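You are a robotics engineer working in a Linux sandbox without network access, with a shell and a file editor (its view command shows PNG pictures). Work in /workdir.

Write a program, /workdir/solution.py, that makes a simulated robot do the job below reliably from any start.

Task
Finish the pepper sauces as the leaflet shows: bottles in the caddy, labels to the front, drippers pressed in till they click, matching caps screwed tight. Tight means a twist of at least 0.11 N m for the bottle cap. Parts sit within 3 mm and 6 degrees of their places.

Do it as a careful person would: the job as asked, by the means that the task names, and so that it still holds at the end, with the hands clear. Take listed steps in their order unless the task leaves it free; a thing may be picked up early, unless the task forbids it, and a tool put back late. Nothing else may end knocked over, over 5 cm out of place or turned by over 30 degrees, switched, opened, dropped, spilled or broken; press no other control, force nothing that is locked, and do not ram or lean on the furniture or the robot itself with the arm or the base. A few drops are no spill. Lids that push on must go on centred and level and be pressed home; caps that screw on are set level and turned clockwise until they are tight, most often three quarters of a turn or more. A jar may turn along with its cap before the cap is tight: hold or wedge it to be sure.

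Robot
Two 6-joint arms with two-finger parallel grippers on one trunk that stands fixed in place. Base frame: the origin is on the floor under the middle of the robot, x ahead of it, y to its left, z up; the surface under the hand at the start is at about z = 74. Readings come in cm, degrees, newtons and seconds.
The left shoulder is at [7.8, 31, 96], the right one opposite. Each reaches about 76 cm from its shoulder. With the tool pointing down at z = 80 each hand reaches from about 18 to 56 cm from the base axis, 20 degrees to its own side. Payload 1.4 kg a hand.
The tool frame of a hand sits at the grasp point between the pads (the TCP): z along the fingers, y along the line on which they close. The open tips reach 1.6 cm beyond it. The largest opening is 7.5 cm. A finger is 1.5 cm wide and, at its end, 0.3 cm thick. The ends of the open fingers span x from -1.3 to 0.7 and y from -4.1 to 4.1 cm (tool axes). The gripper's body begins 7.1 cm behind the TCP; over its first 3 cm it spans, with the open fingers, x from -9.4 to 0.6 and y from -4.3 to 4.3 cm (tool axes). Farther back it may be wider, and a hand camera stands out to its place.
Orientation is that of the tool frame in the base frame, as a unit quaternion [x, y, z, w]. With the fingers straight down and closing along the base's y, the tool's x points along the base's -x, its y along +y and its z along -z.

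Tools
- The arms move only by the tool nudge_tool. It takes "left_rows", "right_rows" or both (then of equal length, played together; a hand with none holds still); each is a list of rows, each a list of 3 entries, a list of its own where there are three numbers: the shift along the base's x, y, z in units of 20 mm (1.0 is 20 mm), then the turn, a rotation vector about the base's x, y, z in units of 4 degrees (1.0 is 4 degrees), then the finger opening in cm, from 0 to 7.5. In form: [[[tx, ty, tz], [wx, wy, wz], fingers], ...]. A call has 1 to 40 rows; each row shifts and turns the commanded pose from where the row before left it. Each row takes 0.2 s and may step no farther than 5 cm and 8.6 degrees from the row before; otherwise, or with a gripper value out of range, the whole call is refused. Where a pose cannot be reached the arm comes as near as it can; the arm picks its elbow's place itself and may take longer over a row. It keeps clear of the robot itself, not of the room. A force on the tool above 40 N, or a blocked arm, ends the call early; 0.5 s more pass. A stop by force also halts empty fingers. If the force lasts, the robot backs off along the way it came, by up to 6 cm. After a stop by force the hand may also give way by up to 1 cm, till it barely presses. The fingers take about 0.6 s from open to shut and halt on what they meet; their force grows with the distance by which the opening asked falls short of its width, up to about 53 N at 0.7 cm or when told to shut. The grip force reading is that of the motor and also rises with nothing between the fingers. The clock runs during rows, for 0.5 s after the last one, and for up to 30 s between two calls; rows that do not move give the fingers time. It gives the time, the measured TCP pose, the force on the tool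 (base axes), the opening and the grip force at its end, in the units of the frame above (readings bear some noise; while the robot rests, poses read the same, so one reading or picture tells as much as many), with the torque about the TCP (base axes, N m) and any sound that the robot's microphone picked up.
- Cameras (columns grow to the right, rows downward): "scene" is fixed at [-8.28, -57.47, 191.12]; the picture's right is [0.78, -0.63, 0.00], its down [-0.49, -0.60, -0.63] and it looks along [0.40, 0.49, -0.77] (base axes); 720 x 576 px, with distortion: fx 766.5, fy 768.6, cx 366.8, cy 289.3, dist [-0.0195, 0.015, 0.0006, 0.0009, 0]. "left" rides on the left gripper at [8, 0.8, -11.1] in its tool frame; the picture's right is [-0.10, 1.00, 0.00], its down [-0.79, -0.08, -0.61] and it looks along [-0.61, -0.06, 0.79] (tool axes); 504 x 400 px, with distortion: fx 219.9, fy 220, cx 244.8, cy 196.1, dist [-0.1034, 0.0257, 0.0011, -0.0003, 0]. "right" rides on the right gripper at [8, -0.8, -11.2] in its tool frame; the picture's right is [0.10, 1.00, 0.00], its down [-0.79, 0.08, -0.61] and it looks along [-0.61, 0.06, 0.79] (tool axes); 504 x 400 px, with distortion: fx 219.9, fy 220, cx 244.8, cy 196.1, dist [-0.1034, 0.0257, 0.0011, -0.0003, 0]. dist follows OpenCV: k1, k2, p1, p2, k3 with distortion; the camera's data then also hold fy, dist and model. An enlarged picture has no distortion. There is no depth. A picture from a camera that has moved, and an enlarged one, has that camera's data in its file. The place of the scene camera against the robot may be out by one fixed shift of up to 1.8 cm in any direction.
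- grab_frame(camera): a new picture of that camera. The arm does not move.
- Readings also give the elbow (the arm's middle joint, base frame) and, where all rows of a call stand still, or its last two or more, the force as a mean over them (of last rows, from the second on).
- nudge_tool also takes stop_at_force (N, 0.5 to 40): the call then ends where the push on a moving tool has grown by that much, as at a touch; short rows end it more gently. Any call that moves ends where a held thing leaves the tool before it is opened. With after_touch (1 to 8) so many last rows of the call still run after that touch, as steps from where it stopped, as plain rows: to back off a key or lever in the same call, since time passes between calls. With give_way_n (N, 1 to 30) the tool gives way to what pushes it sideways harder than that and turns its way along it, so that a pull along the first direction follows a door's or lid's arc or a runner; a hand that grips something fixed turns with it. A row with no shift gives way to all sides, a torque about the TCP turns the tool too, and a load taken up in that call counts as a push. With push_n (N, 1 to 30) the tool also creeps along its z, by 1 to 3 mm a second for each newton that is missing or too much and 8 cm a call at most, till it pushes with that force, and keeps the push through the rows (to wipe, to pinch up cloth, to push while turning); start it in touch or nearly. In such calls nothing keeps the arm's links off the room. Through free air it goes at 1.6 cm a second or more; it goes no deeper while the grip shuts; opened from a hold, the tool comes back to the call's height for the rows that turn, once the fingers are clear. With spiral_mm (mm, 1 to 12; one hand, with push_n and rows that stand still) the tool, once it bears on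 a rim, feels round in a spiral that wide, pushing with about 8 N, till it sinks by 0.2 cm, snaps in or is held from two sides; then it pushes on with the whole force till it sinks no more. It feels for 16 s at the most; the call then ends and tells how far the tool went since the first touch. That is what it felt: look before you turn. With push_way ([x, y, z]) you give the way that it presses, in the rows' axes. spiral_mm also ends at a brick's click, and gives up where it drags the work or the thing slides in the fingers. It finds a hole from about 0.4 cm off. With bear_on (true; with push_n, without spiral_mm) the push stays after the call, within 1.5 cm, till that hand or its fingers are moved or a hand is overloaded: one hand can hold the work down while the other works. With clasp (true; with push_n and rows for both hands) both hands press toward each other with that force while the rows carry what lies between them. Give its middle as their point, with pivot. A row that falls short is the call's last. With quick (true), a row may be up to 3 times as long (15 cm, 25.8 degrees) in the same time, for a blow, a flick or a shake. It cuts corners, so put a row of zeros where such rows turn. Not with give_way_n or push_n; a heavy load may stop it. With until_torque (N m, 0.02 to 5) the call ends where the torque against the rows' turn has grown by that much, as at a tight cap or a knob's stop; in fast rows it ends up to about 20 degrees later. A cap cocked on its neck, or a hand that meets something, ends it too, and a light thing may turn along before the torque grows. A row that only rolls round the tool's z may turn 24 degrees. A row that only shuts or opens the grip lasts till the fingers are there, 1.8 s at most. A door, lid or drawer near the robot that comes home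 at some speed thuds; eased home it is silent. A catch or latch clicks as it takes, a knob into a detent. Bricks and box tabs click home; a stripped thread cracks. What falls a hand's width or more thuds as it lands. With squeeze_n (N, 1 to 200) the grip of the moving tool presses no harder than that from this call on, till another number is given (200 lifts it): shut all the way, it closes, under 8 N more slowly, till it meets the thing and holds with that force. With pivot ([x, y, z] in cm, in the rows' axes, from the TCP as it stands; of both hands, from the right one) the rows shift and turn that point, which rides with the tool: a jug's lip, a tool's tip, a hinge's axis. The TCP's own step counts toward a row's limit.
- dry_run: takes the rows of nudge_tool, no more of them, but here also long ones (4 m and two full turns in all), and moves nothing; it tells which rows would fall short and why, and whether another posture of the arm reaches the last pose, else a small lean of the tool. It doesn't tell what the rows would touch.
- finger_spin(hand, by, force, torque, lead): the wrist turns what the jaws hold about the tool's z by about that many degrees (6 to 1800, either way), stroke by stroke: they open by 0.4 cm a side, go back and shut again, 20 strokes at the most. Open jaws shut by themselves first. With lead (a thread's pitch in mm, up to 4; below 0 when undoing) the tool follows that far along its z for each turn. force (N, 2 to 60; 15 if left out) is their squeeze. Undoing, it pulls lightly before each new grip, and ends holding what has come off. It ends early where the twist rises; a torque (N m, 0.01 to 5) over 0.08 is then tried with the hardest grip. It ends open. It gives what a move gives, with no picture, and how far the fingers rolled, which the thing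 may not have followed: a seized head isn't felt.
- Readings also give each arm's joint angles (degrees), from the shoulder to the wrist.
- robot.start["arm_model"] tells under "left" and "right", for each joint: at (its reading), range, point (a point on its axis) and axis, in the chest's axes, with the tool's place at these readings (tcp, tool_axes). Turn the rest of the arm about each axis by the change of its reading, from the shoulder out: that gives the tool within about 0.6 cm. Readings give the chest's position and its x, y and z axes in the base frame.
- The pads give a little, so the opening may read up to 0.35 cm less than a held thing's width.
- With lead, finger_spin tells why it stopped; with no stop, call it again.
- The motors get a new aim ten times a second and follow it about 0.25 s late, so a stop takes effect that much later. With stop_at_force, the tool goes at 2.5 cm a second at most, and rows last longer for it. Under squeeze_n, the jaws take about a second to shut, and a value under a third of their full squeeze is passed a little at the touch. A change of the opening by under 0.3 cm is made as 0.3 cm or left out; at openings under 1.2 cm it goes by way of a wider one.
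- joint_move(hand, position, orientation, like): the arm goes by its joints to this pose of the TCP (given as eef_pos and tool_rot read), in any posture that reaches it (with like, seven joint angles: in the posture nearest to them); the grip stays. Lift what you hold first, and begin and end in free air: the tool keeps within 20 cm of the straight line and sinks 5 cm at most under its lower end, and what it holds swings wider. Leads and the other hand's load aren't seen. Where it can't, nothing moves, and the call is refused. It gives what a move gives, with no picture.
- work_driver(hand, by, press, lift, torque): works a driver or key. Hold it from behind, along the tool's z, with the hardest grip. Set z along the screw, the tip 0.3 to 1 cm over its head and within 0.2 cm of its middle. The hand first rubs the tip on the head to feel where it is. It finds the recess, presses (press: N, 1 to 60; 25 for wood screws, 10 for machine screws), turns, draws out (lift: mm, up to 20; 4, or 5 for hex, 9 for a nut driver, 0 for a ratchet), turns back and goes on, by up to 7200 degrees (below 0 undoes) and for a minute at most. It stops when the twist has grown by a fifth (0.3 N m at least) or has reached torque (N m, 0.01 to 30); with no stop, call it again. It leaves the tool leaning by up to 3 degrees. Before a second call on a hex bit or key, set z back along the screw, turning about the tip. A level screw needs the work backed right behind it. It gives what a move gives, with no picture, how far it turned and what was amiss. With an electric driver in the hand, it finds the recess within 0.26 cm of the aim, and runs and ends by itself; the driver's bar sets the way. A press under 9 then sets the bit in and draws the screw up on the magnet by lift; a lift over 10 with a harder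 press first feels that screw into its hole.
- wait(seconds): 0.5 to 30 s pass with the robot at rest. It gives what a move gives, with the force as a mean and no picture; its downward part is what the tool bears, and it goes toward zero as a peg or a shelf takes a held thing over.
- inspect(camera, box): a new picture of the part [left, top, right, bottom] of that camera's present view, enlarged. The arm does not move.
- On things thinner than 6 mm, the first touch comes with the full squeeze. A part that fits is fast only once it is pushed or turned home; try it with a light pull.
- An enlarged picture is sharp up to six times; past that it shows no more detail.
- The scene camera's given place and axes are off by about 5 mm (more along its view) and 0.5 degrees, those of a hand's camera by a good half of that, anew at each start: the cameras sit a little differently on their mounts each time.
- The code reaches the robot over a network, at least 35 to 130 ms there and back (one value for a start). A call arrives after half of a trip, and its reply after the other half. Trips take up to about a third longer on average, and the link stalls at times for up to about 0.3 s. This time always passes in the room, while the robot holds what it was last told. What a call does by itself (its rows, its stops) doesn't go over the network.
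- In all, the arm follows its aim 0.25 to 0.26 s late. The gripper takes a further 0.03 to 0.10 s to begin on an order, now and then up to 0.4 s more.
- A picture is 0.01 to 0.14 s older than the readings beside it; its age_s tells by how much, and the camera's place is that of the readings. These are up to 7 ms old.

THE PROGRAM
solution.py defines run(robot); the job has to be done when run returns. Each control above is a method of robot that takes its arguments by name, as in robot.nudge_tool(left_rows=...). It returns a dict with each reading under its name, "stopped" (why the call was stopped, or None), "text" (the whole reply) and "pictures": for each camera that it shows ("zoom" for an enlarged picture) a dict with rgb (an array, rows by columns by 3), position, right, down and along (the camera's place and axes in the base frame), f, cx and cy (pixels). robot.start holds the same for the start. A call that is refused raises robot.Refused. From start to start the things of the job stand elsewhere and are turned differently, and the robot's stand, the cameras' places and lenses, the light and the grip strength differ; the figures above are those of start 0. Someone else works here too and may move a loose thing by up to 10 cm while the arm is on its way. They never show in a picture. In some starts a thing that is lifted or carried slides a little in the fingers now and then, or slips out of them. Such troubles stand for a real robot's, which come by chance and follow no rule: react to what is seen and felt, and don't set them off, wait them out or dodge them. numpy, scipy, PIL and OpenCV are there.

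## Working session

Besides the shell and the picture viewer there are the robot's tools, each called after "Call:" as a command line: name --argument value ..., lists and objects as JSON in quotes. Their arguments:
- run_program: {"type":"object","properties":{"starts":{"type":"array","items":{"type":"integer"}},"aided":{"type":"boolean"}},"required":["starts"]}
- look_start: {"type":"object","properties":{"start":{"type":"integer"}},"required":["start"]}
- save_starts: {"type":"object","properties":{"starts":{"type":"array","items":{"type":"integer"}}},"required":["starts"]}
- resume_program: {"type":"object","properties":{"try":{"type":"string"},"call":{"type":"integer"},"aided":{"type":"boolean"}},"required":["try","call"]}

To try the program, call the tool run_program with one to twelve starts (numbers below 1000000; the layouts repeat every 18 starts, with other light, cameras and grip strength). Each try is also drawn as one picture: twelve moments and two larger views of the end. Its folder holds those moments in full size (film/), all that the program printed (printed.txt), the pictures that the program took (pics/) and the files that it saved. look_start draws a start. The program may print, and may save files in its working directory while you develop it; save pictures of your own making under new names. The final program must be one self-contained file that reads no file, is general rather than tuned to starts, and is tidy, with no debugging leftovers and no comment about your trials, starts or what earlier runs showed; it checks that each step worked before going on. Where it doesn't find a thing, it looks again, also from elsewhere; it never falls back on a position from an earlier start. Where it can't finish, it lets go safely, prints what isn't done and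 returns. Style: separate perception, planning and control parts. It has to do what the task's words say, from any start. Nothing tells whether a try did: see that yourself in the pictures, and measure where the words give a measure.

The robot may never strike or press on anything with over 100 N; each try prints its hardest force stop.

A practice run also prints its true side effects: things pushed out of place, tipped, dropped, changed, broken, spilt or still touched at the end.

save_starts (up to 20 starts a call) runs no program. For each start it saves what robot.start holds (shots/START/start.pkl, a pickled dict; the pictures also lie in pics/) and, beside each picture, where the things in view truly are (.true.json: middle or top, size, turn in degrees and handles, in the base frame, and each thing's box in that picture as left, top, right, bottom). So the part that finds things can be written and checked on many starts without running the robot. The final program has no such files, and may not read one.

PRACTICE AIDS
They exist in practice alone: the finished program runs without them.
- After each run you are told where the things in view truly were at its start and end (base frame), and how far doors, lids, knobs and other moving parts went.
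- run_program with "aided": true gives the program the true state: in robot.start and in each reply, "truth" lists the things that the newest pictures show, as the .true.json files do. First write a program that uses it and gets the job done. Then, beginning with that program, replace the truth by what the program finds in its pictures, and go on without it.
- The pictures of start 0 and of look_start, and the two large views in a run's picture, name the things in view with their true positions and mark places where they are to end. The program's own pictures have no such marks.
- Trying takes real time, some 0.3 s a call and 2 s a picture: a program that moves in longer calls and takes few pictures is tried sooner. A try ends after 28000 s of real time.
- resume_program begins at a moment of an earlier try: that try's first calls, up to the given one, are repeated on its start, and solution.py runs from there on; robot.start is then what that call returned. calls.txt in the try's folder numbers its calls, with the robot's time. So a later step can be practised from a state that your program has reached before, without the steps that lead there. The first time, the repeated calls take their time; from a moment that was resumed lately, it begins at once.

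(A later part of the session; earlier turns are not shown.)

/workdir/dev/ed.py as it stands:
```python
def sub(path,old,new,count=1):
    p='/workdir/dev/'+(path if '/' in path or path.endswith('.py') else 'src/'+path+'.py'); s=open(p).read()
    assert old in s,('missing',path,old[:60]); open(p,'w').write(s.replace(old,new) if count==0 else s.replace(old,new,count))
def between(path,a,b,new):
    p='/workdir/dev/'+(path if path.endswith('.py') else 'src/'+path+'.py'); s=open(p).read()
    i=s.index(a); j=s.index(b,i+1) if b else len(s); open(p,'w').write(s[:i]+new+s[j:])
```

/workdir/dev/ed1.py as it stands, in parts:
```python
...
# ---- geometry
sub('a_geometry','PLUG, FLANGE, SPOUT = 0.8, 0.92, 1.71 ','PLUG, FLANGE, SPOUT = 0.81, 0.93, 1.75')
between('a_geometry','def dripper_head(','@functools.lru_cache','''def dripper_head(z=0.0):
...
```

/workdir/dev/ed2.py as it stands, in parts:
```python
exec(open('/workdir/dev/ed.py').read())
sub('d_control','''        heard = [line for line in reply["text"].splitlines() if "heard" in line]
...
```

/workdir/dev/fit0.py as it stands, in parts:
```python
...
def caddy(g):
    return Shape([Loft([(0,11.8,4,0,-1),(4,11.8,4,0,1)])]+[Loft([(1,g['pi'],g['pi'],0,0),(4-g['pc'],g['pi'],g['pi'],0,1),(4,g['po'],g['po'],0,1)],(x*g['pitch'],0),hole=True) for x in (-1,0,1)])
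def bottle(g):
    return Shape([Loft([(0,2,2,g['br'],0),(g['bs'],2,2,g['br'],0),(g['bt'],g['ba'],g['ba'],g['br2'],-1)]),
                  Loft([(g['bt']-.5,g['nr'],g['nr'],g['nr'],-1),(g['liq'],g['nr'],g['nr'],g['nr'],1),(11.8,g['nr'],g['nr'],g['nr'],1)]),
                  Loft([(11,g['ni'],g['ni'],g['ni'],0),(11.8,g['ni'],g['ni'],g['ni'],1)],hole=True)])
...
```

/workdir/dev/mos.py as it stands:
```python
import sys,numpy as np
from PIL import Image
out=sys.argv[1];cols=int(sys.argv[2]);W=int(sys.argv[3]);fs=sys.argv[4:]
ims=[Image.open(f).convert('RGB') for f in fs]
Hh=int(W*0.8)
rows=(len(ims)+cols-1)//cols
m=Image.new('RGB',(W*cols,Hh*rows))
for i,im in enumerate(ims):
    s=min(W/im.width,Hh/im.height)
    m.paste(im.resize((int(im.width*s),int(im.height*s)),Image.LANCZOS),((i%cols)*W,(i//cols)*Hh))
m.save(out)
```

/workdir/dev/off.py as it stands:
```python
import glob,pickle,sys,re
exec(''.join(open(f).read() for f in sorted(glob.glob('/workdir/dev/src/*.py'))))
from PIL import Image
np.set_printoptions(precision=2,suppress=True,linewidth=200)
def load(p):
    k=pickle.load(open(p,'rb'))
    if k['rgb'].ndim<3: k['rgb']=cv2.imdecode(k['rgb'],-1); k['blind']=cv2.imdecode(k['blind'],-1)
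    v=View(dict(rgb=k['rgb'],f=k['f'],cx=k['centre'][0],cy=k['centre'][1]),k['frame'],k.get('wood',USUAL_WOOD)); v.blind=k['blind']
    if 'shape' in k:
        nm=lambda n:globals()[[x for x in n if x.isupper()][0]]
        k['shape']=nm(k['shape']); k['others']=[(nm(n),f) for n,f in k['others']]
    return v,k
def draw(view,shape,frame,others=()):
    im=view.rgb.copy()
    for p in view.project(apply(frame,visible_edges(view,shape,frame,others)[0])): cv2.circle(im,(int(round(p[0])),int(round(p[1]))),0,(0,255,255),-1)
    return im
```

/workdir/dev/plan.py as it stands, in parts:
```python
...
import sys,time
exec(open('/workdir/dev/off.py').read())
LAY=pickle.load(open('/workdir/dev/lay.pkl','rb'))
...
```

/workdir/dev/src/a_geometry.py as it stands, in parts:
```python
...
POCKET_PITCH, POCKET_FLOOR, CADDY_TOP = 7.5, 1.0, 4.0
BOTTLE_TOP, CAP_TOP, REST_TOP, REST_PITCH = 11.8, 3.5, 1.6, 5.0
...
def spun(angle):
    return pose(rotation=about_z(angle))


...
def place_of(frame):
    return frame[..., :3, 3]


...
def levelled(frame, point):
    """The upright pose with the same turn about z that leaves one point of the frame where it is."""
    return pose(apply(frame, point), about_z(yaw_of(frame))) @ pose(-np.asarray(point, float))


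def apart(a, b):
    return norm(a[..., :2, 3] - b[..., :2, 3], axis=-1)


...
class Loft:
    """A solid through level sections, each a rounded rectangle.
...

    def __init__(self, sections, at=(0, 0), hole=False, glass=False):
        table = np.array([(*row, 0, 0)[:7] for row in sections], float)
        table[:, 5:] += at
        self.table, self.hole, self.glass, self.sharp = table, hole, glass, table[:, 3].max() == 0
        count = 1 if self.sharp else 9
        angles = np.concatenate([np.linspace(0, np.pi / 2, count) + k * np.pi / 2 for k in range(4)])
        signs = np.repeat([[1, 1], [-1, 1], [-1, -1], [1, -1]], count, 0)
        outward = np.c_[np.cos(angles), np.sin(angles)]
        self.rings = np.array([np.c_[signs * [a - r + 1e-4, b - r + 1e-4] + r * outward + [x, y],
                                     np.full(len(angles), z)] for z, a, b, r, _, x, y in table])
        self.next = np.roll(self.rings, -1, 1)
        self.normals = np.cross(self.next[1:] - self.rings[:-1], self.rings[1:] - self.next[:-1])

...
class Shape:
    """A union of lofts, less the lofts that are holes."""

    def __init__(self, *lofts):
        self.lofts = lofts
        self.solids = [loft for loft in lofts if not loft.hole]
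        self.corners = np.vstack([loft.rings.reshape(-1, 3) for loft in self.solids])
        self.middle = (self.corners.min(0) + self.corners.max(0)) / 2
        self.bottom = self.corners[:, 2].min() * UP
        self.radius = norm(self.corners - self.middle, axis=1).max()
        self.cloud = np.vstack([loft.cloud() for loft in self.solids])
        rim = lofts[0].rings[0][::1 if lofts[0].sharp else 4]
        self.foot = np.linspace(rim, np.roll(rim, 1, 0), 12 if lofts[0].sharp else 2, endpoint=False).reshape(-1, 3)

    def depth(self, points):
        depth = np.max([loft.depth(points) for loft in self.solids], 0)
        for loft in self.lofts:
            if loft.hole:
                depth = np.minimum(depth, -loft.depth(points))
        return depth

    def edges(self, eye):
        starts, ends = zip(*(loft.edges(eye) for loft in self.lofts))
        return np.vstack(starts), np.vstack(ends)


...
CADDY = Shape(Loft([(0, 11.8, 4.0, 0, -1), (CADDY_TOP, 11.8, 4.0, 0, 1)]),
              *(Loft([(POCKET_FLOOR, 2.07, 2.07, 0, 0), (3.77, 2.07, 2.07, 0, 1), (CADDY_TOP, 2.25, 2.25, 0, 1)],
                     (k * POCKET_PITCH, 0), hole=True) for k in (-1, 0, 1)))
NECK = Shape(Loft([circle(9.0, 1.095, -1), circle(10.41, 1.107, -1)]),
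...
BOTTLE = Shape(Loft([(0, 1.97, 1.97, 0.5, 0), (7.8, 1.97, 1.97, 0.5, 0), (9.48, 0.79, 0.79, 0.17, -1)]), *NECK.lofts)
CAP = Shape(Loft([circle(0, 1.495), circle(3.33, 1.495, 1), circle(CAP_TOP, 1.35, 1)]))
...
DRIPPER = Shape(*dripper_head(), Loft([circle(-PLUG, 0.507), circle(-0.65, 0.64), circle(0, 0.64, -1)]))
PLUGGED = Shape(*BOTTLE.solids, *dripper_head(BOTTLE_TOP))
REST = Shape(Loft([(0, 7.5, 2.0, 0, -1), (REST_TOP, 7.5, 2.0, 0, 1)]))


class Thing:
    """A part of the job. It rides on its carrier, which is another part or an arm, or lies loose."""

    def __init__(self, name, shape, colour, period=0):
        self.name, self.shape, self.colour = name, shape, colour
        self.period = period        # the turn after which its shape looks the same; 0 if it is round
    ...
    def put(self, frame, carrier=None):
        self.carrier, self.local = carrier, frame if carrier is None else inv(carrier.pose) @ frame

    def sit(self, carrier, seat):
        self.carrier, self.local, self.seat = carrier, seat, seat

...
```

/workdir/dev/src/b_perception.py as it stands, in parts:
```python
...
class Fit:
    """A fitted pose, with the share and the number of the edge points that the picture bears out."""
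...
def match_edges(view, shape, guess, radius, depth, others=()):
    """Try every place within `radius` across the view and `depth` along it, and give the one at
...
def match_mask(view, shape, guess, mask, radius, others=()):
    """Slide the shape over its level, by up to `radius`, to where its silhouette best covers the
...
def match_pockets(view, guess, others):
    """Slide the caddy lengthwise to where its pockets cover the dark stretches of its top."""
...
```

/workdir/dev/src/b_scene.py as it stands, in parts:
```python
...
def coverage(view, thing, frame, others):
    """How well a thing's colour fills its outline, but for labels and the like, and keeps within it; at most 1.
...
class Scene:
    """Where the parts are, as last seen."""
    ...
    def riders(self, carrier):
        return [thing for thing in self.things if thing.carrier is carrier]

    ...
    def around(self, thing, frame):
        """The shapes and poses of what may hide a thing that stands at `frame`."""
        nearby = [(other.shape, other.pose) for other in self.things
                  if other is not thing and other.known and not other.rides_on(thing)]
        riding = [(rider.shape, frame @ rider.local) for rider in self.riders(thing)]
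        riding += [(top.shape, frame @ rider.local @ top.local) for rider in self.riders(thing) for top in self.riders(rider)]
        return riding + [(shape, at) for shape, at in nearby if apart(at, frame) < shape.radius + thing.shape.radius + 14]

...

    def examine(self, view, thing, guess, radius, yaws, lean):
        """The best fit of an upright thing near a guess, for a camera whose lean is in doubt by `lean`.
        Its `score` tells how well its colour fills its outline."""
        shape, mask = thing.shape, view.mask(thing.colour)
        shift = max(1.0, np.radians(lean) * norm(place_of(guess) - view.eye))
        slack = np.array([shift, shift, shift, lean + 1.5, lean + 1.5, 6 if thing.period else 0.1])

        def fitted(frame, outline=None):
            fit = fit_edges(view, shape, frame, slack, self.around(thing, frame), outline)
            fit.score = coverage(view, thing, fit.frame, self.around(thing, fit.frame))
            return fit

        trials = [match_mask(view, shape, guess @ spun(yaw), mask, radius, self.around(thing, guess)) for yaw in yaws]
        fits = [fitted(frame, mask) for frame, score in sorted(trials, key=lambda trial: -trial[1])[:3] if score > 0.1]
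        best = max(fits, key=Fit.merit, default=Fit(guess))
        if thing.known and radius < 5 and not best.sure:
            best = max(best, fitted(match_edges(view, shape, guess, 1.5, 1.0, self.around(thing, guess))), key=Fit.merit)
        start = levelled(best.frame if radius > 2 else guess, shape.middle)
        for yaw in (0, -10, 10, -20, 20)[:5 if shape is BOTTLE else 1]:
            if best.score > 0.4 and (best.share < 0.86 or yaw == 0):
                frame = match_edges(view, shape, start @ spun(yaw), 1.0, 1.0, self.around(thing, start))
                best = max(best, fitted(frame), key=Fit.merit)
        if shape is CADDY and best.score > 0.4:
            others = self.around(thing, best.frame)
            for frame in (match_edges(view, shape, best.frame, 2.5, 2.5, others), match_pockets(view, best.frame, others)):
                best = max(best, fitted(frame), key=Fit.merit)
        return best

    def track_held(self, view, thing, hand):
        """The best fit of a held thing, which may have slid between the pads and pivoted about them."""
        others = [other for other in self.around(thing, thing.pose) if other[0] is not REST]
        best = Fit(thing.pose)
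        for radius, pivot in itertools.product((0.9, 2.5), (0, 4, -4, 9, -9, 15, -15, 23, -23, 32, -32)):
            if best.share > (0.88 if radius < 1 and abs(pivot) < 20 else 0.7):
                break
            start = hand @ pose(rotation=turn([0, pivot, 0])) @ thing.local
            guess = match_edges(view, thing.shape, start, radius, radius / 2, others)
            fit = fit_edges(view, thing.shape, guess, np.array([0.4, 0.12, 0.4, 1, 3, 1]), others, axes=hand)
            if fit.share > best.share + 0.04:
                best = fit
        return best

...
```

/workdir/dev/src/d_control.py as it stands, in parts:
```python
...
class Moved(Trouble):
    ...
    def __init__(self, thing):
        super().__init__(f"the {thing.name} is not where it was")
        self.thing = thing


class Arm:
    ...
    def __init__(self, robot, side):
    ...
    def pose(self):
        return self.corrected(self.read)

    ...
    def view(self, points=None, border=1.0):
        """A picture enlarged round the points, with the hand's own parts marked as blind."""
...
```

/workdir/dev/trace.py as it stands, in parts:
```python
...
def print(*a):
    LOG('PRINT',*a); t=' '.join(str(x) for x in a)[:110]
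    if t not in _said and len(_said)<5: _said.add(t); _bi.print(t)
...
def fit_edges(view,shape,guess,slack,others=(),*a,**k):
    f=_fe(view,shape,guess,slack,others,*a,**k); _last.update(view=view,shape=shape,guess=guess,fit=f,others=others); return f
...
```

View /tmp/m.png

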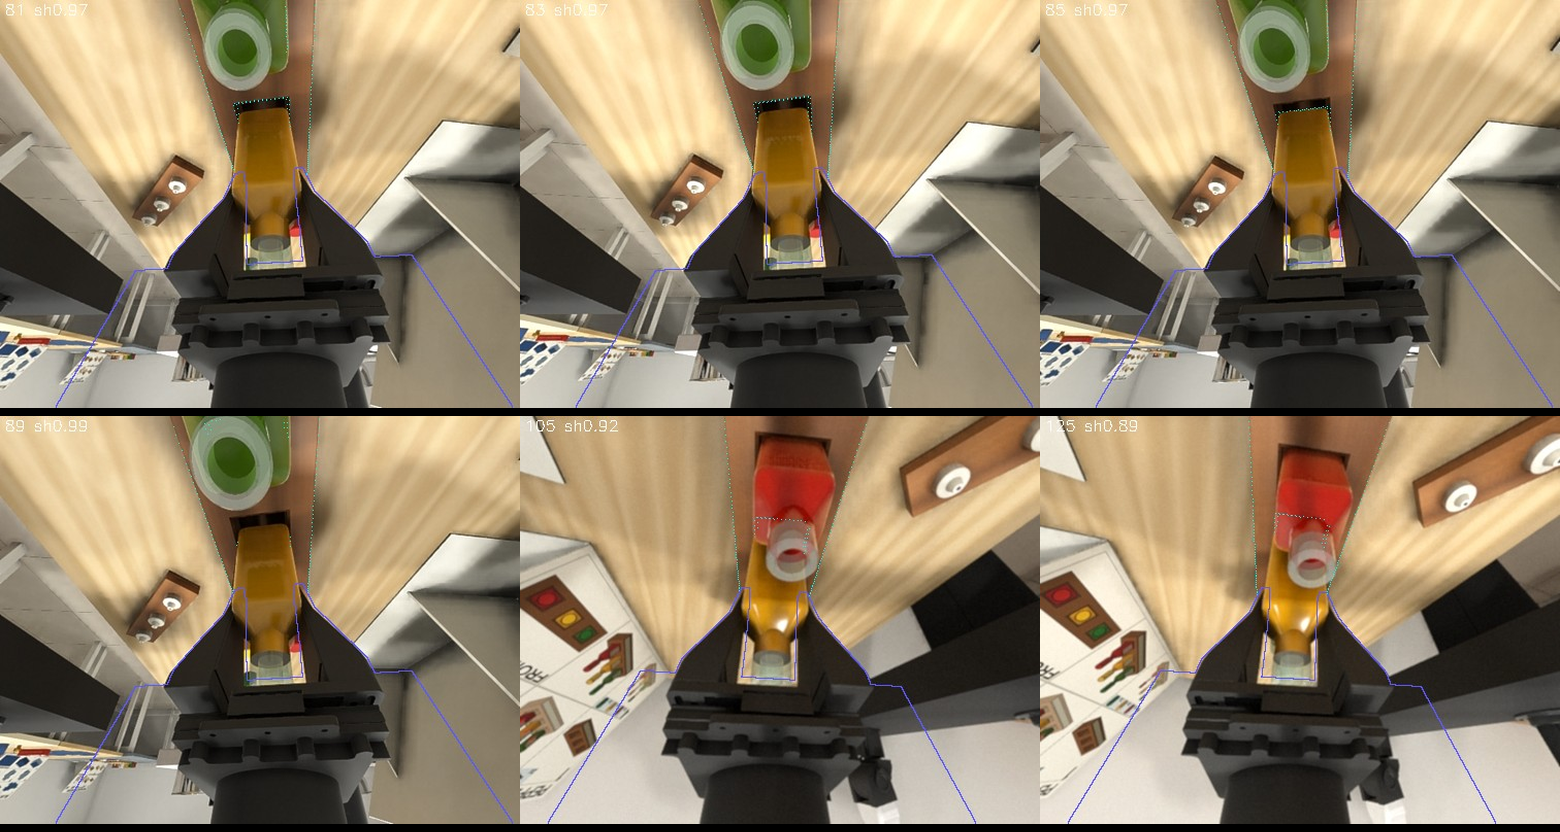

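```bash
cd /workdir/dev; cp -r src src_old8; cat > /tmp/e.py <<'EOF'
exec(open('/workdir/dev/ed.py').read())
sub('a_geometry','''    """A union of lofts, less the lofts that are holes."""''','''    """A union of lofts. A loft that is a hole is taken out of those before it."""''')
sub('a_geometry','''        depth = np.max([loft.depth(points) for loft in self.solids], 0)
        for loft in self.lofts:
            if loft.hole:
                depth = np.minimum(depth, -loft.depth(points))
        return depth
''','''        depth = -np.inf
        for loft in self.lofts:
            depth = np.minimum(depth, -loft.depth(points)) if loft.hole else np.maximum(depth, loft.depth(points))
        return depth
''')
sub('a_geometry','''    def __init__(self, sections, at=(0, 0), hole=False, glass=False):
        table = np.array([(*row, 0, 0)[:7] for row in sections], float)
        table[:, 5:] += at
''','''    def __init__(self, sections, at=(0, 0, 0), hole=False, glass=False):
        table = np.array([(*row, 0, 0)[:7] for row in sections], float)
        table[:, [5, 6, 0]] += at
''')
sub('a_geometry','''(k * POCKET_PITCH, 0), hole=True)''','''(k * POCKET_PITCH, 0, 0), hole=True)''')
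sub('a_geometry','''REST = Shape(Loft([(0, 7.5, 2.0, 0, -1), (REST_TOP, 7.5, 2.0, 0, 1)]))
''','''REST = Shape(Loft([(0, 7.5, 2.0, 0, -1), (REST_TOP, 7.5, 2.0, 0, 1)]))


@functools.lru_cache(16)
def laden_caddy(places):
    """The caddy with bottles standing in its pockets, at these places along it."""
    return Shape(*CADDY.lofts, *(Loft(loft.table, (x, 0, POCKET_FLOOR), loft.hole, loft.glass) for x in places for loft in BOTTLE.lofts))
''')
between('b_scene','    def examine(','    def track_held(','''    def examine(self, view, thing, guess, radius, yaws, lean):
        """The best fit of an upright thing near a guess, for a camera whose lean is in doubt by `lean`.
        Its `score` tells how well its colour fills its outline. The caddy is fitted together with the bottles in it."""
        shape, mask = thing.shape, view.mask(thing.colour)
        bottles = self.riders(thing) if shape is CADDY else []
        whole = laden_caddy(tuple(round(bottle.seat[0, 3], 1) for bottle in bottles)) if bottles else shape
        shift = max(1.0, np.radians(lean) * norm(place_of(guess) - view.eye))
        slack = np.array([shift, shift, shift, lean + 1.5, lean + 1.5, 6 if thing.period else 0.1])

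        def others(frame):
            return self.around(thing, frame)[len(bottles):]

        def fitted(frame, outline=None):
            if outline is not None:
                fit = fit_edges(view, shape, frame, slack, self.around(thing, frame), outline)
                frame = fit.frame
            if outline is None or bottles:
                fit = fit_edges(view, whole, frame, slack, others(frame))
            fit.score = coverage(view, thing, fit.frame, self.around(thing, fit.frame))
            return fit

        def matched(frame, across, depth):
            return fitted(match_edges(view, whole, frame, across, depth, others(frame)))

        def merit(fit):
            return fit.merit() - 0.03 * (radius < 2) * apart(fit.frame, guess)

        trials = [match_mask(view, shape, guess @ spun(yaw), mask, radius, self.around(thing, guess)) for yaw in yaws]
        fits = [fitted(frame, mask) for frame, score in sorted(trials, key=lambda trial: -trial[1])[:3] if score > 0.1]
        best = max(fits, key=merit, default=Fit(guess))
        if thing.known and radius < 5 and not best.sure:
            best = max(best, matched(guess, 1.5, 1.0), key=merit)
        start = levelled(best.frame if radius > 2 else guess, shape.middle)
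        for yaw in (0, -10, 10, -20, 20)[:5 if shape is BOTTLE else 1]:
            if best.score > 0.4 and (best.share < 0.86 or yaw == 0):
                best = max(best, matched(start @ spun(yaw), 1.0, 1.0), key=merit)
        if shape is CADDY and best.score > 0.4:
            best = max(best, matched(best.frame, 2.5, 2.5),
                       fitted(match_pockets(view, best.frame, self.around(thing, best.frame))), key=merit)
        return best

''')
EOF
python3 /tmp/e.py
cat > cadt.py <<'EOF'
import sys,glob,time
src=sys.argv[1]
code=open('/workdir/dev/off.py').read().replace('/dev/src/','/dev/'+src+'/'); exec(code)
files=sorted(sum([glob.glob(g) for g in sys.argv[3:]],[]))[::int(sys.argv[2])]
def scene_of(k):
    sc=Scene(); sc.things=[sc.caddy]; sc.caddy.put(levelled(k['T'],CADDY.middle))
    tops=[]
    for s,f in k['others']:
        t=Thing('x',s,'x',90 if s is BOTTLE else 0); rel=inv(k['T'])@f
        if s is BOTTLE and abs(rel[2,3]-1)<0.05 and abs(rel[1,3])<.05: t.sit(sc.caddy,rel)
        elif s in(CAP,DRIPPER) and abs(rel[1,3])<.3 and rel[2,3]>11 and [b for b in sc.riders(sc.caddy) if abs(b.local[0,3]-rel[0,3])<.3]:
            b=[b for b in sc.riders(sc.caddy) if abs(b.local[0,3]-rel[0,3])<.3][0]; t.sit(b,inv(b.local)@rel)
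        else: t.put(f)
        sc.things.append(t)
    return sc
for p in files:
    v,k=load(p)
    if k['shape'] is not CADDY: continue
    sc=scene_of(k); n=len(sc.riders(sc.caddy))
    if not n: continue
    out=[]; t0=time.time()
    for dx,r in((0,3),(-1.2,3),(1.2,3)):
        g=k['guess']@pose([dx,0,0]); sc.caddy.put(g); f=sc.examine(v,sc.caddy,g,r,(0,),0.6)
        out.append('%s sh%.2f n%3d'%(place_of(inv(k['guess'])@f.frame),f.share,f.count))
    print(p[-22:],n,*out,'%.1fs'%((time.time()-t0)/3),flush=True)
EOF
cd /workdir/runs; export OMP_NUM_THREADS=1; (python3 ../dev/cadt.py src 3 '033_start120/k0*.pkl' > /tmp/a.txt 2>&1 &  python3 ../dev/cadt.py src_old8 3 '033_start120/k0*.pkl' > /tmp/b.txt 2>&1; wait); cat /tmp/a.txt; echo; cat /tmp/b.txt
```

```text
033_start120/k0083.pkl 2 [-0.01 -0.05  0.03] sh0.89 n271 [-0.01 -0.04  0.03] sh0.89 n272 [-0.01 -0.05  0.03] sh0.89 n272 1.4s
033_start120/k0089.pkl 2 [ 1.53 -0.04 -0.02] sh0.91 n282 [-1.06 -0.1   0.01] sh0.62 n193 [ 1.54 -0.03 -0.03] sh0.93 n285 1.3s
033_start120/k0101.pkl 2 [0.54 0.03 0.02] sh0.69 n217 [-0.76  0.03  0.03] sh0.62 n209 [3.3  0.06 0.14] sh0.82 n245 1.3s
033_start120/k0107.pkl 2 [ 2.29 -0.05  0.11] sh0.79 n235 [-0.33 -0.07  0.06] sh0.67 n214 [ 2.35 -0.05  0.14] sh0.84 n247 1.2s
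033_start120/k0113.pkl 2 [ 2.47 -0.03  0.07] sh0.84 n239 [-0.3  -0.07 -0.02] sh0.66 n205 [ 2.47 -0.03  0.07] sh0.84 n238 1.3s
033_start120/k0119.pkl 2 [-0.22  0.06 -0.07] sh0.69 n214 [-0.61  0.03  0.04] sh0.65 n214 [2.38 0.02 0.17] sh0.83 n257 1.4s
033_start120/k0125.pkl 2 [-0.11 -0.03  0.08] sh0.66 n202 [-0.21 -0.02  0.03] sh0.66 n205 [ 2.77 -0.01  0.18] sh0.79 n230 1.4s
033_start120/k0131.pkl 2 [ 0.08 -0.07  0.  ] sh0.64 n199 [-0.25 -0.05  0.01] sh0.58 n187 [ 3.04 -0.01  0.08] sh0.80 n226 1.2s
033_start120/k0134.pkl 2 [ 0.09  0.09 -0.06] sh0.67 n218 [-4.47  0.07 -0.04] sh0.76 n253 [2.77 0.14 0.07] sh0.83 n240 1.3s
033_start120/k0140.pkl 2 [2.35 0.02 0.1 ] sh0.84 n248 [-0.66 -0.01 -0.  ] sh0.64 n215 [2.35 0.03 0.11] sh0.85 n260 1.4s
033_start120/k0146.pkl 2 [ 2.36 -0.    0.05] sh0.81 n234 [-0.62 -0.03 -0.  ] sh0.68 n217 [ 2.37 -0.    0.04] sh0.84 n244 1.3s
033_start120/k0152.pkl 2 [ 2.29 -0.03  0.1 ] sh0.84 n247 [-1.12 -0.05  0.01] sh0.68 n218 [ 2.29 -0.03  0.1 ] sh0.85 n246 1.4s
033_start120/k0158.pkl 2 [ 2.47 -0.02  0.07] sh0.85 n242 [-0.86 -0.02 -0.01] sh0.63 n205 [ 2.47 -0.02  0.06] sh0.86 n247 1.3s
033_start120/k0166.pkl 2 [ 1.86  0.12 -0.08] sh0.83 n237 [-1.18  0.03 -0.05] sh0.69 n222 [ 1.88  0.12 -0.09] sh0.84 n236 1.3s
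033_start120/k0172.pkl 2 [1.83 0.05 0.05] sh0.87 n256 [-1.36  0.   -0.01] sh0.72 n226 [1.83 0.05 0.04] sh0.87 n256 1.3s
033_start120/k0178.pkl 2 [1.16 0.06 0.  ] sh0.85 n259 [ 1.17  0.06 -0.01] sh0.83 n256 [ 1.17  0.06 -0.  ] sh0.84 n256 1.5s

033_start120/k0083.pkl 2 [-0.75 -0.06  0.03] sh0.98 n125 [-1.68 -0.07  0.03] sh0.98 n105 [ 0.06 -0.05  0.01] sh0.97 n157 0.7s
033_start120/k0089.pkl 2 [-0.4  -0.01 -0.04] sh0.94 n 99 [-1.35  0.03 -0.11] sh0.77 n102 [ 0.69 -0.05 -0.04] sh0.98 n118 0.8s
033_start120/k0101.pkl 2 [0.76 0.03 0.02] sh0.79 n112 [-0.03  0.01  0.04] sh0.79 n132 [1.14 0.09 0.01] sh0.85 n122 1.0s
033_start120/k0107.pkl 2 [-0.02 -0.02  0.03] sh0.92 n113 [-1.04  0.01  0.02] sh0.82 n136 [ 2.32 -0.07  0.06] sh0.91 n111 0.7s
033_start120/k0113.pkl 2 [ 0.06 -0.05 -0.  ] sh0.93 n115 [-0.87 -0.11  0.03] sh0.80 n137 [ 2.47 -0.07  0.03] sh0.92 n115 0.8s
033_start120/k0119.pkl 2 [-0.28  0.02  0.03] sh0.81 n122 [-1.33  0.    0.04] sh0.78 n146 [1.21 0.01 0.03] sh0.85 n101 0.7s
033_start120/k0125.pkl 2 [-0.5  -0.03  0.07] sh0.89 n126 [-0.49  0.    0.07] sh0.83 n124 [ 0.69 -0.02  0.06] sh0.89 n118 0.7s
033_start120/k0131.pkl 2 [ 0.09  0.03 -0.02] sh0.92 n114 [-1.14  0.05 -0.03] sh0.85 n148 [ 0.89  0.01 -0.02] sh0.92 n 90 0.7s
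033_start120/k0134.pkl 2 [ 0.23  0.12 -0.08] sh0.79 n125 [-0.65  0.05 -0.04] sh0.74 n143 [ 1.29  0.14 -0.07] sh0.77 n109 1.0s
033_start120/k0140.pkl 2 [ 0.23 -0.03  0.03] sh0.85 n112 [-1.02 -0.01  0.01] sh0.78 n124 [ 1.1  -0.01  0.02] sh0.84 n 92 0.8s
033_start120/k0146.pkl 2 [-0.06 -0.01 -0.03] sh0.91 n116 [-0.08 -0.02 -0.02] sh0.91 n117 [ 2.31 -0.04 -0.04] sh0.92 n117 0.8s
033_start120/k0152.pkl 2 [-0.08 -0.05 -0.  ] sh0.90 n113 [-1.1  -0.04 -0.  ] sh0.85 n153 [ 2.28 -0.07  0.03] sh0.94 n113 0.7s
033_start120/k0158.pkl 2 [ 0.07 -0.03 -0.01] sh0.94 n117 [-0.86  0.02 -0.04] sh0.86 n139 [ 2.46 -0.01 -0.  ] sh0.94 n135 0.8s
033_start120/k0166.pkl 2 [-0.34  0.07 -0.1 ] sh0.77 n141 [-1.18  0.01 -0.07] sh0.80 n161 [ 1.87  0.04 -0.1 ] sh0.87 n116 0.9s
033_start120/k0172.pkl 2 [-0.07  0.04 -0.04] sh0.88 n126 [-1.34  0.03 -0.03] sh0.85 n157 [ 1.77  0.03 -0.03] sh0.94 n113 0.7s
033_start120/k0178.pkl 2 [ 0.36  0.01 -0.03] sh0.81 n113 [-1.2   0.02 -0.04] sh0.84 n154 [ 1.15 -0.02 -0.02] sh0.87 n116 0.8s
```

```bash
cd /workdir/dev; cat > /tmp/e.py <<'EOF'
exec(open('/workdir/dev/ed.py').read())
sub('b_scene','''            best = max(best, matched(best.frame, 2.5, 2.5),
                       fitted(match_pockets(view, best.frame, self.around(thing, best.frame))), key=merit)
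''','''            best = max(best, fitted(match_pockets(view, best.frame, self.around(thing, best.frame))), key=merit)
            start = best.frame
            for lengthwise in (-1.2, 1.2, -2.4, 2.4, -3.6, 3.6)[:2 if radius < 2 else 6]:
                best = max(best, matched(start @ pose([lengthwise, 0, 0]), 0.7, 0.7), key=merit)
''')
EOF
python3 /tmp/e.py; sed -i 's/    if not n: continue/    if not n and "all" not in sys.argv[0]: pass/' cadt.py
cd /workdir/runs; export OMP_NUM_THREADS=1; (python3 ../dev/cadt.py src 3 '033_start120/k0*.pkl' > /tmp/a.txt 2>&1 &  python3 ../dev/cadt.py src 2 '033_start12[138]/k0*.pkl' '033_start131/k0*.pkl' > /tmp/b.txt 2>&1; wait); cat /tmp/a.txt; echo; cat /tmp/b.txt | head -60
```

```text
033_start120/k0083.pkl 2 [-0.01 -0.05  0.03] sh0.89 n271 [-0.01 -0.04  0.03] sh0.89 n272 [-0.01 -0.05  0.03] sh0.89 n272 2.5s
033_start120/k0089.pkl 2 [ 1.54 -0.04 -0.02] sh0.91 n283 [ 1.53 -0.04 -0.02] sh0.92 n283 [ 1.53 -0.04 -0.02] sh0.92 n284 2.8s
033_start120/k0101.pkl 2 [3.33 0.04 0.15] sh0.85 n254 [-4.23 -0.08  0.09] sh0.79 n222 [3.33 0.05 0.15] sh0.85 n253 2.6s
033_start120/k0107.pkl 2 [ 2.34 -0.05  0.11] sh0.84 n248 [ 2.35 -0.05  0.13] sh0.84 n246 [ 2.35 -0.05  0.14] sh0.84 n247 2.6s
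033_start120/k0113.pkl 2 [ 2.47 -0.03  0.06] sh0.83 n238 [ 2.48 -0.03  0.05] sh0.84 n238 [ 2.47 -0.03  0.07] sh0.84 n238 2.6s
033_start120/k0119.pkl 2 [2.37 0.02 0.14] sh0.81 n252 [2.37 0.02 0.15] sh0.83 n258 [2.38 0.02 0.17] sh0.83 n257 2.6s
033_start120/k0125.pkl 2 [ 2.77 -0.01  0.18] sh0.78 n230 [ 2.77 -0.01  0.18] sh0.78 n226 [ 2.77 -0.01  0.18] sh0.79 n230 2.8s
033_start120/k0131.pkl 2 [ 3.04 -0.01  0.08] sh0.80 n227 [ 3.04 -0.01  0.07] sh0.79 n224 [ 3.04 -0.01  0.09] sh0.80 n226 2.6s
033_start120/k0134.pkl 2 [2.76 0.14 0.07] sh0.82 n238 [-8.21  0.05 -0.01] sh0.84 n457 [2.77 0.14 0.06] sh0.83 n241 2.5s
033_start120/k0140.pkl 2 [2.35 0.03 0.13] sh0.84 n254 [2.35 0.04 0.12] sh0.85 n261 [2.35 0.03 0.11] sh0.85 n260 2.6s
033_start120/k0146.pkl 2 [2.36 0.   0.04] sh0.84 n244 [2.37 0.   0.04] sh0.84 n244 [ 2.37 -0.    0.04] sh0.84 n244 2.4s
033_start120/k0152.pkl 2 [ 2.29 -0.04  0.1 ] sh0.84 n247 [ 2.29 -0.03  0.09] sh0.84 n246 [ 2.29 -0.03  0.1 ] sh0.85 n246 2.4s
033_start120/k0158.pkl 2 [ 2.47 -0.02  0.04] sh0.86 n246 [ 2.47 -0.02  0.06] sh0.86 n245 [ 2.47 -0.02  0.06] sh0.86 n247 2.6s
033_start120/k0166.pkl 2 [ 1.86  0.12 -0.09] sh0.82 n229 [ 2.03  0.12 -0.1 ] sh0.85 n251 [ 1.88  0.12 -0.09] sh0.84 n236 2.4s
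033_start120/k0172.pkl 2 [1.83 0.05 0.05] sh0.87 n256 [1.83 0.05 0.04] sh0.87 n256 [1.83 0.05 0.04] sh0.87 n256 2.4s
033_start120/k0178.pkl 2 [ 1.16  0.06 -0.  ] sh0.84 n258 [ 1.01  0.07 -0.07] sh0.80 n239 [ 1.17  0.07 -0.01] sh0.84 n256 2.5s

033_start121/k0152.pkl 3 [-1.25  0.54 -0.37] sh0.87 n463 [-1.25  0.54 -0.37] sh0.86 n459 [-1.25  0.54 -0.37] sh0.85 n455 3.2s
033_start121/k0158.pkl 3 [ 0.57 -2.   -0.12] sh0.30 n 92 [-2.   -1.71  0.5 ] sh0.33 n 89 [ 1.79 -2.01 -0.07] sh0.36 n115 0.4s
033_start121/k0160.pkl 3 [-0.59  0.24  0.28] sh0.88 n481 [-0.6   0.23  0.27] sh0.88 n483 [-0.53  0.26  0.35] sh0.87 n482 3.2s
033_start121/k0166.pkl 3 [-0.13 -0.97 -0.71] sh0.35 n104 [-0.76 -0.39  1.12] sh0.39 n129 [ 1.43 -1.62 -1.14] sh0.33 n105 0.4s
033_start121/k0168.pkl 3 [-0.64  0.19  0.15] sh0.88 n481 [-0.63  0.19  0.15] sh0.87 n483 [-0.58  0.21  0.22] sh0.86 n480 3.1s
033_start121/k0230.pkl 3 [-1.46  0.46 -0.22] sh0.93 n387 [-1.45  0.48 -0.21] sh0.93 n371 [-1.46  0.46 -0.22] sh0.93 n386 2.9s
033_start121/k0238.pkl 3 [-0.69  0.56  0.76] sh0.39 n105 [-2.42  0.71 -0.01] sh0.32 n 84 [ 1.59 -0.35 -0.57] sh0.36 n 86 0.4s
033_start121/k0240.pkl 3 [-0.51  0.3   0.43] sh0.91 n376 [-0.51  0.3   0.43] sh0.91 n377 [-0.51  0.31  0.43] sh0.91 n375 2.9s
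033_start121/k0246.pkl 3 [ 0.94 -0.04 -0.39] sh0.37 n101 [-1.16  0.59  1.7 ] sh0.39 n107 [ 0.93 -0.02 -0.39] sh0.38 n103 0.5s
033_start121/k0248.pkl 3 [-0.39  0.28  0.4 ] sh0.91 n371 [-0.39  0.28  0.4 ] sh0.91 n378 [-0.39  0.28  0.4 ] sh0.92 n371 2.8s
033_start121/k0255.pkl 3 [ 0.03 -0.01  0.04] sh0.82 n455 [ 0.02 -0.01  0.03] sh0.84 n461 [ 0.02 -0.01  0.04] sh0.83 n458 3.4s
033_start128/k0034.pkl 0 [ 0.55 -0.35  0.12] sh0.99 n580 [ 0.55 -0.34  0.12] sh0.99 n579 [ 0.55 -0.35  0.12] sh0.99 n580 2.1s
033_start128/k0036.pkl 0 [ 0.16  0.07 -0.1 ] sh0.98 n589 [ 0.15  0.07 -0.11] sh0.98 n589 [ 0.16  0.07 -0.1 ] sh0.98 n589 2.1s
033_start128/k0038.pkl 0 [-0.11 -0.18  0.12] sh0.99 n630 [-0.11 -0.18  0.12] sh0.99 n630 [-0.11 -0.18  0.12] sh0.99 n630 2.1s
033_start128/k0040.pkl 0 [ 0.1   0.06 -0.01] sh0.98 n617 [ 0.1   0.06 -0.02] sh0.98 n617 [ 0.1   0.06 -0.01] sh0.98 n617 2.1s
033_start128/k0042.pkl 0 [0.1  0.07 0.02] sh0.99 n653 [0.1  0.07 0.02] sh0.99 n653 [0.1  0.07 0.02] sh0.99 n652 2.5s
033_start128/k0152.pkl 3 [-0.79 -0.25  0.63] sh0.33 n102 [-0.88 -0.15  1.16] sh0.36 n113 [ 1.   -0.28  0.45] sh0.33 n102 0.3s
033_start128/k0154.pkl 3 [-0.91  0.37  0.55] sh0.88 n348 [-0.91  0.37  0.54] sh0.88 n345 [-0.91  0.37  0.55] sh0.88 n346 2.5s
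033_start128/k0162.pkl 3 [-0.14 -0.18 -1.1 ] sh0.35 n110 [-0.96  0.17  1.27] sh0.35 n108 [0.89 0.   0.77] sh0.34 n107 0.3s
033_start128/k0164.pkl 3 [-0.94  0.38  0.47] sh0.87 n342 [-0.94  0.38  0.47] sh0.87 n345 [-0.94  0.38  0.47] sh0.88 n343 2.6s
033_start128/k0172.pkl 3 [0.04 0.05 0.04] sh0.79 n538 [0.04 0.05 0.04] sh0.79 n537 [0.04 0.05 0.05] sh0.79 n543 3.9s
033_start128/k0180.pkl 3 [ 0.02 -0.39 -1.34] sh0.34 n105 [-0.81 -0.19  0.81] sh0.34 n106 [ 0.98 -0.16  0.7 ] sh0.34 n108 0.5s
033_start128/k0182.pkl 3 [-0.89  0.34  0.42] sh0.87 n349 [-0.89  0.34  0.41] sh0.87 n348 [-0.9   0.35  0.4 ] sh0.87 n354 3.0s
033_start128/k0188.pkl 3 [-0.07  0.05 -0.8 ] sh0.34 n109 [-1.58  0.12  1.2 ] sh0.34 n109 [ 0.93 -0.22  0.36] sh0.32 n102 0.4s
033_start128/k0190.pkl 3 [-0.8   0.31  0.38] sh0.86 n349 [-0.8   0.31  0.38] sh0.86 n351 [-0.8   0.32  0.38] sh0.86 n350 2.8s
033_start128/k0244.pkl 3 [-0.33  0.33  0.81] sh0.33 n139 [-0.78 -1.18 -1.17] sh0.34 n135 [ 2.15 -4.57  0.2 ] sh0.35 n125 0.4s
033_start128/k0246.pkl 3 [-0.72 -0.75  0.05] sh0.83 n195 [-0.72 -0.75  0.05] sh0.82 n192 [ 1.14 -0.57 -0.02] sh0.45 n 98 1.6s
033_start128/k0248.pkl 3 [ 0.41 -0.62 -0.52] sh0.34 n127 [-0.97 -0.9  -0.82] sh0.30 n122 [ 2.47 -3.94  0.88] sh0.29 n 95 0.4s
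033_start128/k0250.pkl 3 [-0.93 -0.42 -0.12] sh0.84 n171 [-0.92 -0.42 -0.12] sh0.83 n176 [1.58 1.32 0.24] sh0.45 n 97 1.8s
033_start128/k0252.pkl 3 [-0.92 -0.41 -0.11] sh0.81 n166 [-0.92 -0.41 -0.11] sh0.82 n170 [1.28 1.25 0.39] sh0.52 n114 1.7s
033_start128/k0254.pkl 3 [-0.43 -0.2  -0.44] sh0.85 n461 [-0.42 -0.19 -0.42] sh0.85 n454 [-0.43 -0.2  -0.44] sh0.85 n460 3.3s
033_start128/k0256.pkl 3 [-0.91 -0.35 -0.09] sh0.83 n170 [-0.91 -0.36 -0.1 ] sh0.83 n178 [ 0.65 -1.43 -1.02] sh0.52 n 95 1.6s
033_start128/k0258.pkl 3 [-0.34 -0.15 -0.35] sh0.85 n453 [-0.35 -0.15 -0.36] sh0.85 n463 [-0.34 -0.15 -0.35] sh0.85 n453 3.7s
033_start128/k0260.pkl 3 [-0.88 -0.37 -0.14] sh0.82 n167 [-0.88 -0.37 -0.14] sh0.81 n166 [1.23 1.31 0.52] sh0.46 n106 1.6s
033_start128/k0262.pkl 3 [-0.41 -0.18 -0.41] sh0.84 n457 [-0.4  -0.18 -0.4 ] sh0.84 n461 [-0.41 -0.18 -0.41] sh0.84 n457 3.4s
033_start128/k0264.pkl 3 [-0.9  -0.99 -1.04] sh0.50 n 94 [-1.39 -0.75 -0.34] sh0.57 n113 [-1.78 -1.19  0.17] sh0.48 n109 2.3s
033_start128/k0268.pkl 3 [-1.38  0.35  0.48] sh0.84 n321 [-1.39  0.35  0.48] sh0.85 n323 [-1.39  0.36  0.49] sh0.82 n318 2.9s
033_start128/k0276.pkl 3 [ 0.36 -0.61 -0.58] sh0.84 n162 [ 0.36 -0.6  -0.58] sh0.80 n149 [ 0.36 -0.62 -0.58] sh0.82 n156 0.4s
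033_start128/k0278.pkl 3 [-0.09 -0.03  0.26] sh0.30 n116 [-0.94 -0.92 -0.96] sh0.33 n125 [ 2.24 -3.44  1.15] sh0.34 n113 0.4s
033_start128/k0280.pkl 3 [-0.84 -0.54 -0.  ] sh0.83 n179 [-0.84 -0.54 -0.  ] sh0.82 n178 [ 1.39  1.11 -0.05] sh0.45 n 95 1.7s
033_start128/k0282.pkl 3 [-0.84 -0.55 -0.01] sh0.83 n180 [-0.84 -0.55 -0.01] sh0.83 n176 [ 1.63  1.1  -0.17] sh0.46 n 97 1.6s
033_start128/k0284.pkl 3 [-0.4  -0.18 -0.41] sh0.85 n440 [-0.39 -0.18 -0.41] sh0.85 n439 [-0.39 -0.18 -0.41] sh0.85 n439 3.2s
033_start128/k0286.pkl 3 [-0.94 -0.14 -0.17] sh0.87 n163 [-0.94 -0.11 -0.17] sh0.86 n162 [ 0.66 -1.37 -1.02] sh0.56 n 94 1.4s
033_start128/k0288.pkl 3 [-0.38 -0.16 -0.41] sh0.85 n438 [-0.38 -0.16 -0.4 ] sh0.85 n437 [-0.38 -0.16 -0.41] sh0.85 n438 3.3s
033_start128/k0290.pkl 3 [-0.41 -1.56 -0.27] sh0.55 n113 [-0.81 -1.24  0.08] sh0.57 n126 [ 1.1  -0.77  0.47] sh0.42 n 96 1.5s
033_start128/k0292.pkl 3 [-0.25  0.18  0.61] sh0.35 n135 [-1.03 -0.5  -0.42] sh0.33 n131 [ 2.6  -4.22  0.59] sh0.30 n103 0.4s
033_start128/k0294.pkl 3 [-0.93 -0.43 -0.13] sh0.84 n169 [-0.92 -0.44 -0.13] sh0.84 n176 [ 1.33 -0.   -0.04] sh0.51 n108 1.5s
033_start128/k0296.pkl 3 [-0.92 -0.43 -0.13] sh0.84 n176 [-0.93 -0.44 -0.14] sh0.84 n178 [0.56 0.66 0.43] sh0.48 n107 1.5s
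033_start128/k0298.pkl 3 [-0.42 -0.17 -0.43] sh0.84 n436 [-0.4  -0.17 -0.41] sh0.83 n429 [-0.41 -0.17 -0.42] sh0.83 n432 3.2s
033_start128/k0300.pkl 3 [-0.87 -0.41 -0.19] sh0.84 n173 [-0.87 -0.41 -0.19] sh0.82 n172 [1.2  1.41 0.37] sh0.46 n 96 1.7s
033_start131/k0129.pkl 3 [-0.09  0.33 -0.42] sh0.84 n401 [-0.09  0.33 -0.41] sh0.83 n396 [-0.09  0.33 -0.41] sh0.83 n396 2.8s
```

```bash
cd /workdir/runs; grep -h "v15[2-9] \|v160 " 033_start121/log.txt | cut -c1-170; grep -h "v15[0-4] \|v24[4-6] " 033_start128/log.txt | cut -c1-170; python3 ../dev/mos.py /tmp/m.png 3 500 033_start121/v0158.jpg 033_start121/v0159.jpg 033_start121/v0160.jpg 033_start128/v0152.jpg 033_start128/v0244.jpg 033_start128/v0246.jpg
```

```text
[414 882]   v152 examine l caddy r3.0 sc 0.97 sh 0.93 n 261 at [38.92  0.69 74.04] moved [-0.69 -1.08 -0.21] yaw 84.8 tilt 1.2 err [ 1.9  8.1  2.5  0.4  0.6 -1. ]
[416 885]   v153 close green cap  True sh 0.92 n 298 moved [-0.07 -0.28 -0.01] turn [0.1 0.2 0.3] tilt 0.2 local [-0.04 -0.29 11.14]
[419 889]   v154 close green cap  True sh 0.97 n 336 moved [ 0.13  0.19 -0.76] turn [-0.2  0.3  0. ] tilt 0.5 local [ 0.07 -0.08 10.38]
[422 893]   v155 close green cap  True sh 0.97 n 310 moved [0.47 0.51 0.63] turn [ 0.  -0.  -0.1] tilt 0.4 local [ 0.5   0.47 11.01]
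[442 923]   v156 close green cap  True sh 0.98 n 268 moved [-0.99 -0.63 -0.5 ] turn [ 0.  -0.4 -0.1] tilt 0.1 local [-0.43 -0.25 10.51]
[449 933]   v157 close green cap  False sh 0.42 n 149 moved [0.52 0.11 0.73] turn [-0.3 -0.6 -0.2] tilt 0.6 local [-0.43 -0.25 10.51]
[455 941]   v158 examine l caddy r8.0 sc 1.00 sh 0.93 n 180 at [39.5   1.14 73.63] moved [ 0.82  0.69 -0.37] yaw 85.6 tilt 0.7 err [ 2.   7.9  2.3  0.4  0.7 -1. ]
[456 942]   v159 examine l caddy r0.6 sc 1.00 sh 0.90 n 267 at [39.4   1.13 73.81] moved [-0.1  -0.01  0.18] yaw 85.6 tilt 0.9 err [ 2.   7.9  2.3  0.4  0.7 -1. ]
[458 948]   v160 examine l caddy r3.0 sc 0.97 sh 0.87 n 298 at [39.1   0.65 74.29] moved [-0.35 -0.45  0.41] yaw 85.0 tilt 0.5 err [ 2.   7.8  2.3  0.4  0.7 -1. ]
[425 868]   v150 close green cap  True sh 0.98 n 290 moved [ 0.3   0.38 -0.68] turn [ 0.6 -0.5  0.2] tilt 0.2 local [ 0.73 -0.32 10.79]
[442 912]   v151 close green cap  False sh 0.95 n 299 moved [-0.04  0.12 -0.11] turn [ 0.2  0.  -0.1] tilt 0.2 local [ 0.73 -0.32 10.79]
[448 919]   v152 examine l caddy r8.0 sc 0.99 sh 0.91 n 191 at [43.41  0.72 73.65] moved [ 0.94  0.88 -0.35] yaw 108.8 tilt 0.6 err [-0.2  6.4 -0.7  0.1  0.5 -0.6]
[449 921]   v153 examine l caddy r0.6 sc 1.00 sh 0.87 n 398 at [43.41  0.75 73.61] moved [ 0.    0.03 -0.04] yaw 108.9 tilt 0.9 err [-0.2  6.4 -0.7  0.1  0.5 -0.6]
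[451 926]   v154 examine l caddy r3.0 sc 0.99 sh 0.90 n 242 at [43.53 -0.21 74.4 ] moved [ 0.02 -0.95  0.6 ] yaw 108.6 tilt 1.4 err [-0.1  6.2 -0.7  0.1  0.5 -0.4]
[923 1877]   v244 examine l caddy r8.0 sc 0.94 sh 0.98 n 172 at [42.47  1.55 73.79] moved [ 1.95 -3.21 -0.21] yaw 108.5 tilt 0.6 err [-1.2  7.2 -0.3  0.3  1.  -0.5]
[924 1879]   v245 examine l caddy r0.6 sc 0.99 sh 0.89 n 298 at [42.72  1.27 73.43] moved [ 0.24 -0.27 -0.36] yaw 108.2 tilt 1.5 err [-1.2  7.2 -0.3  0.3  1.  -0.5]
[926 1888]   v246 examine r caddy r3.0 sc 0.00 sh 1.00 n 16 at [43.18 -0.22 74.34] moved [ 0.18 -1.51  0.64] yaw 109.4 tilt 0.2 err [-1.1 -3.  -0.  -0.6 -0.6  0.8]
```

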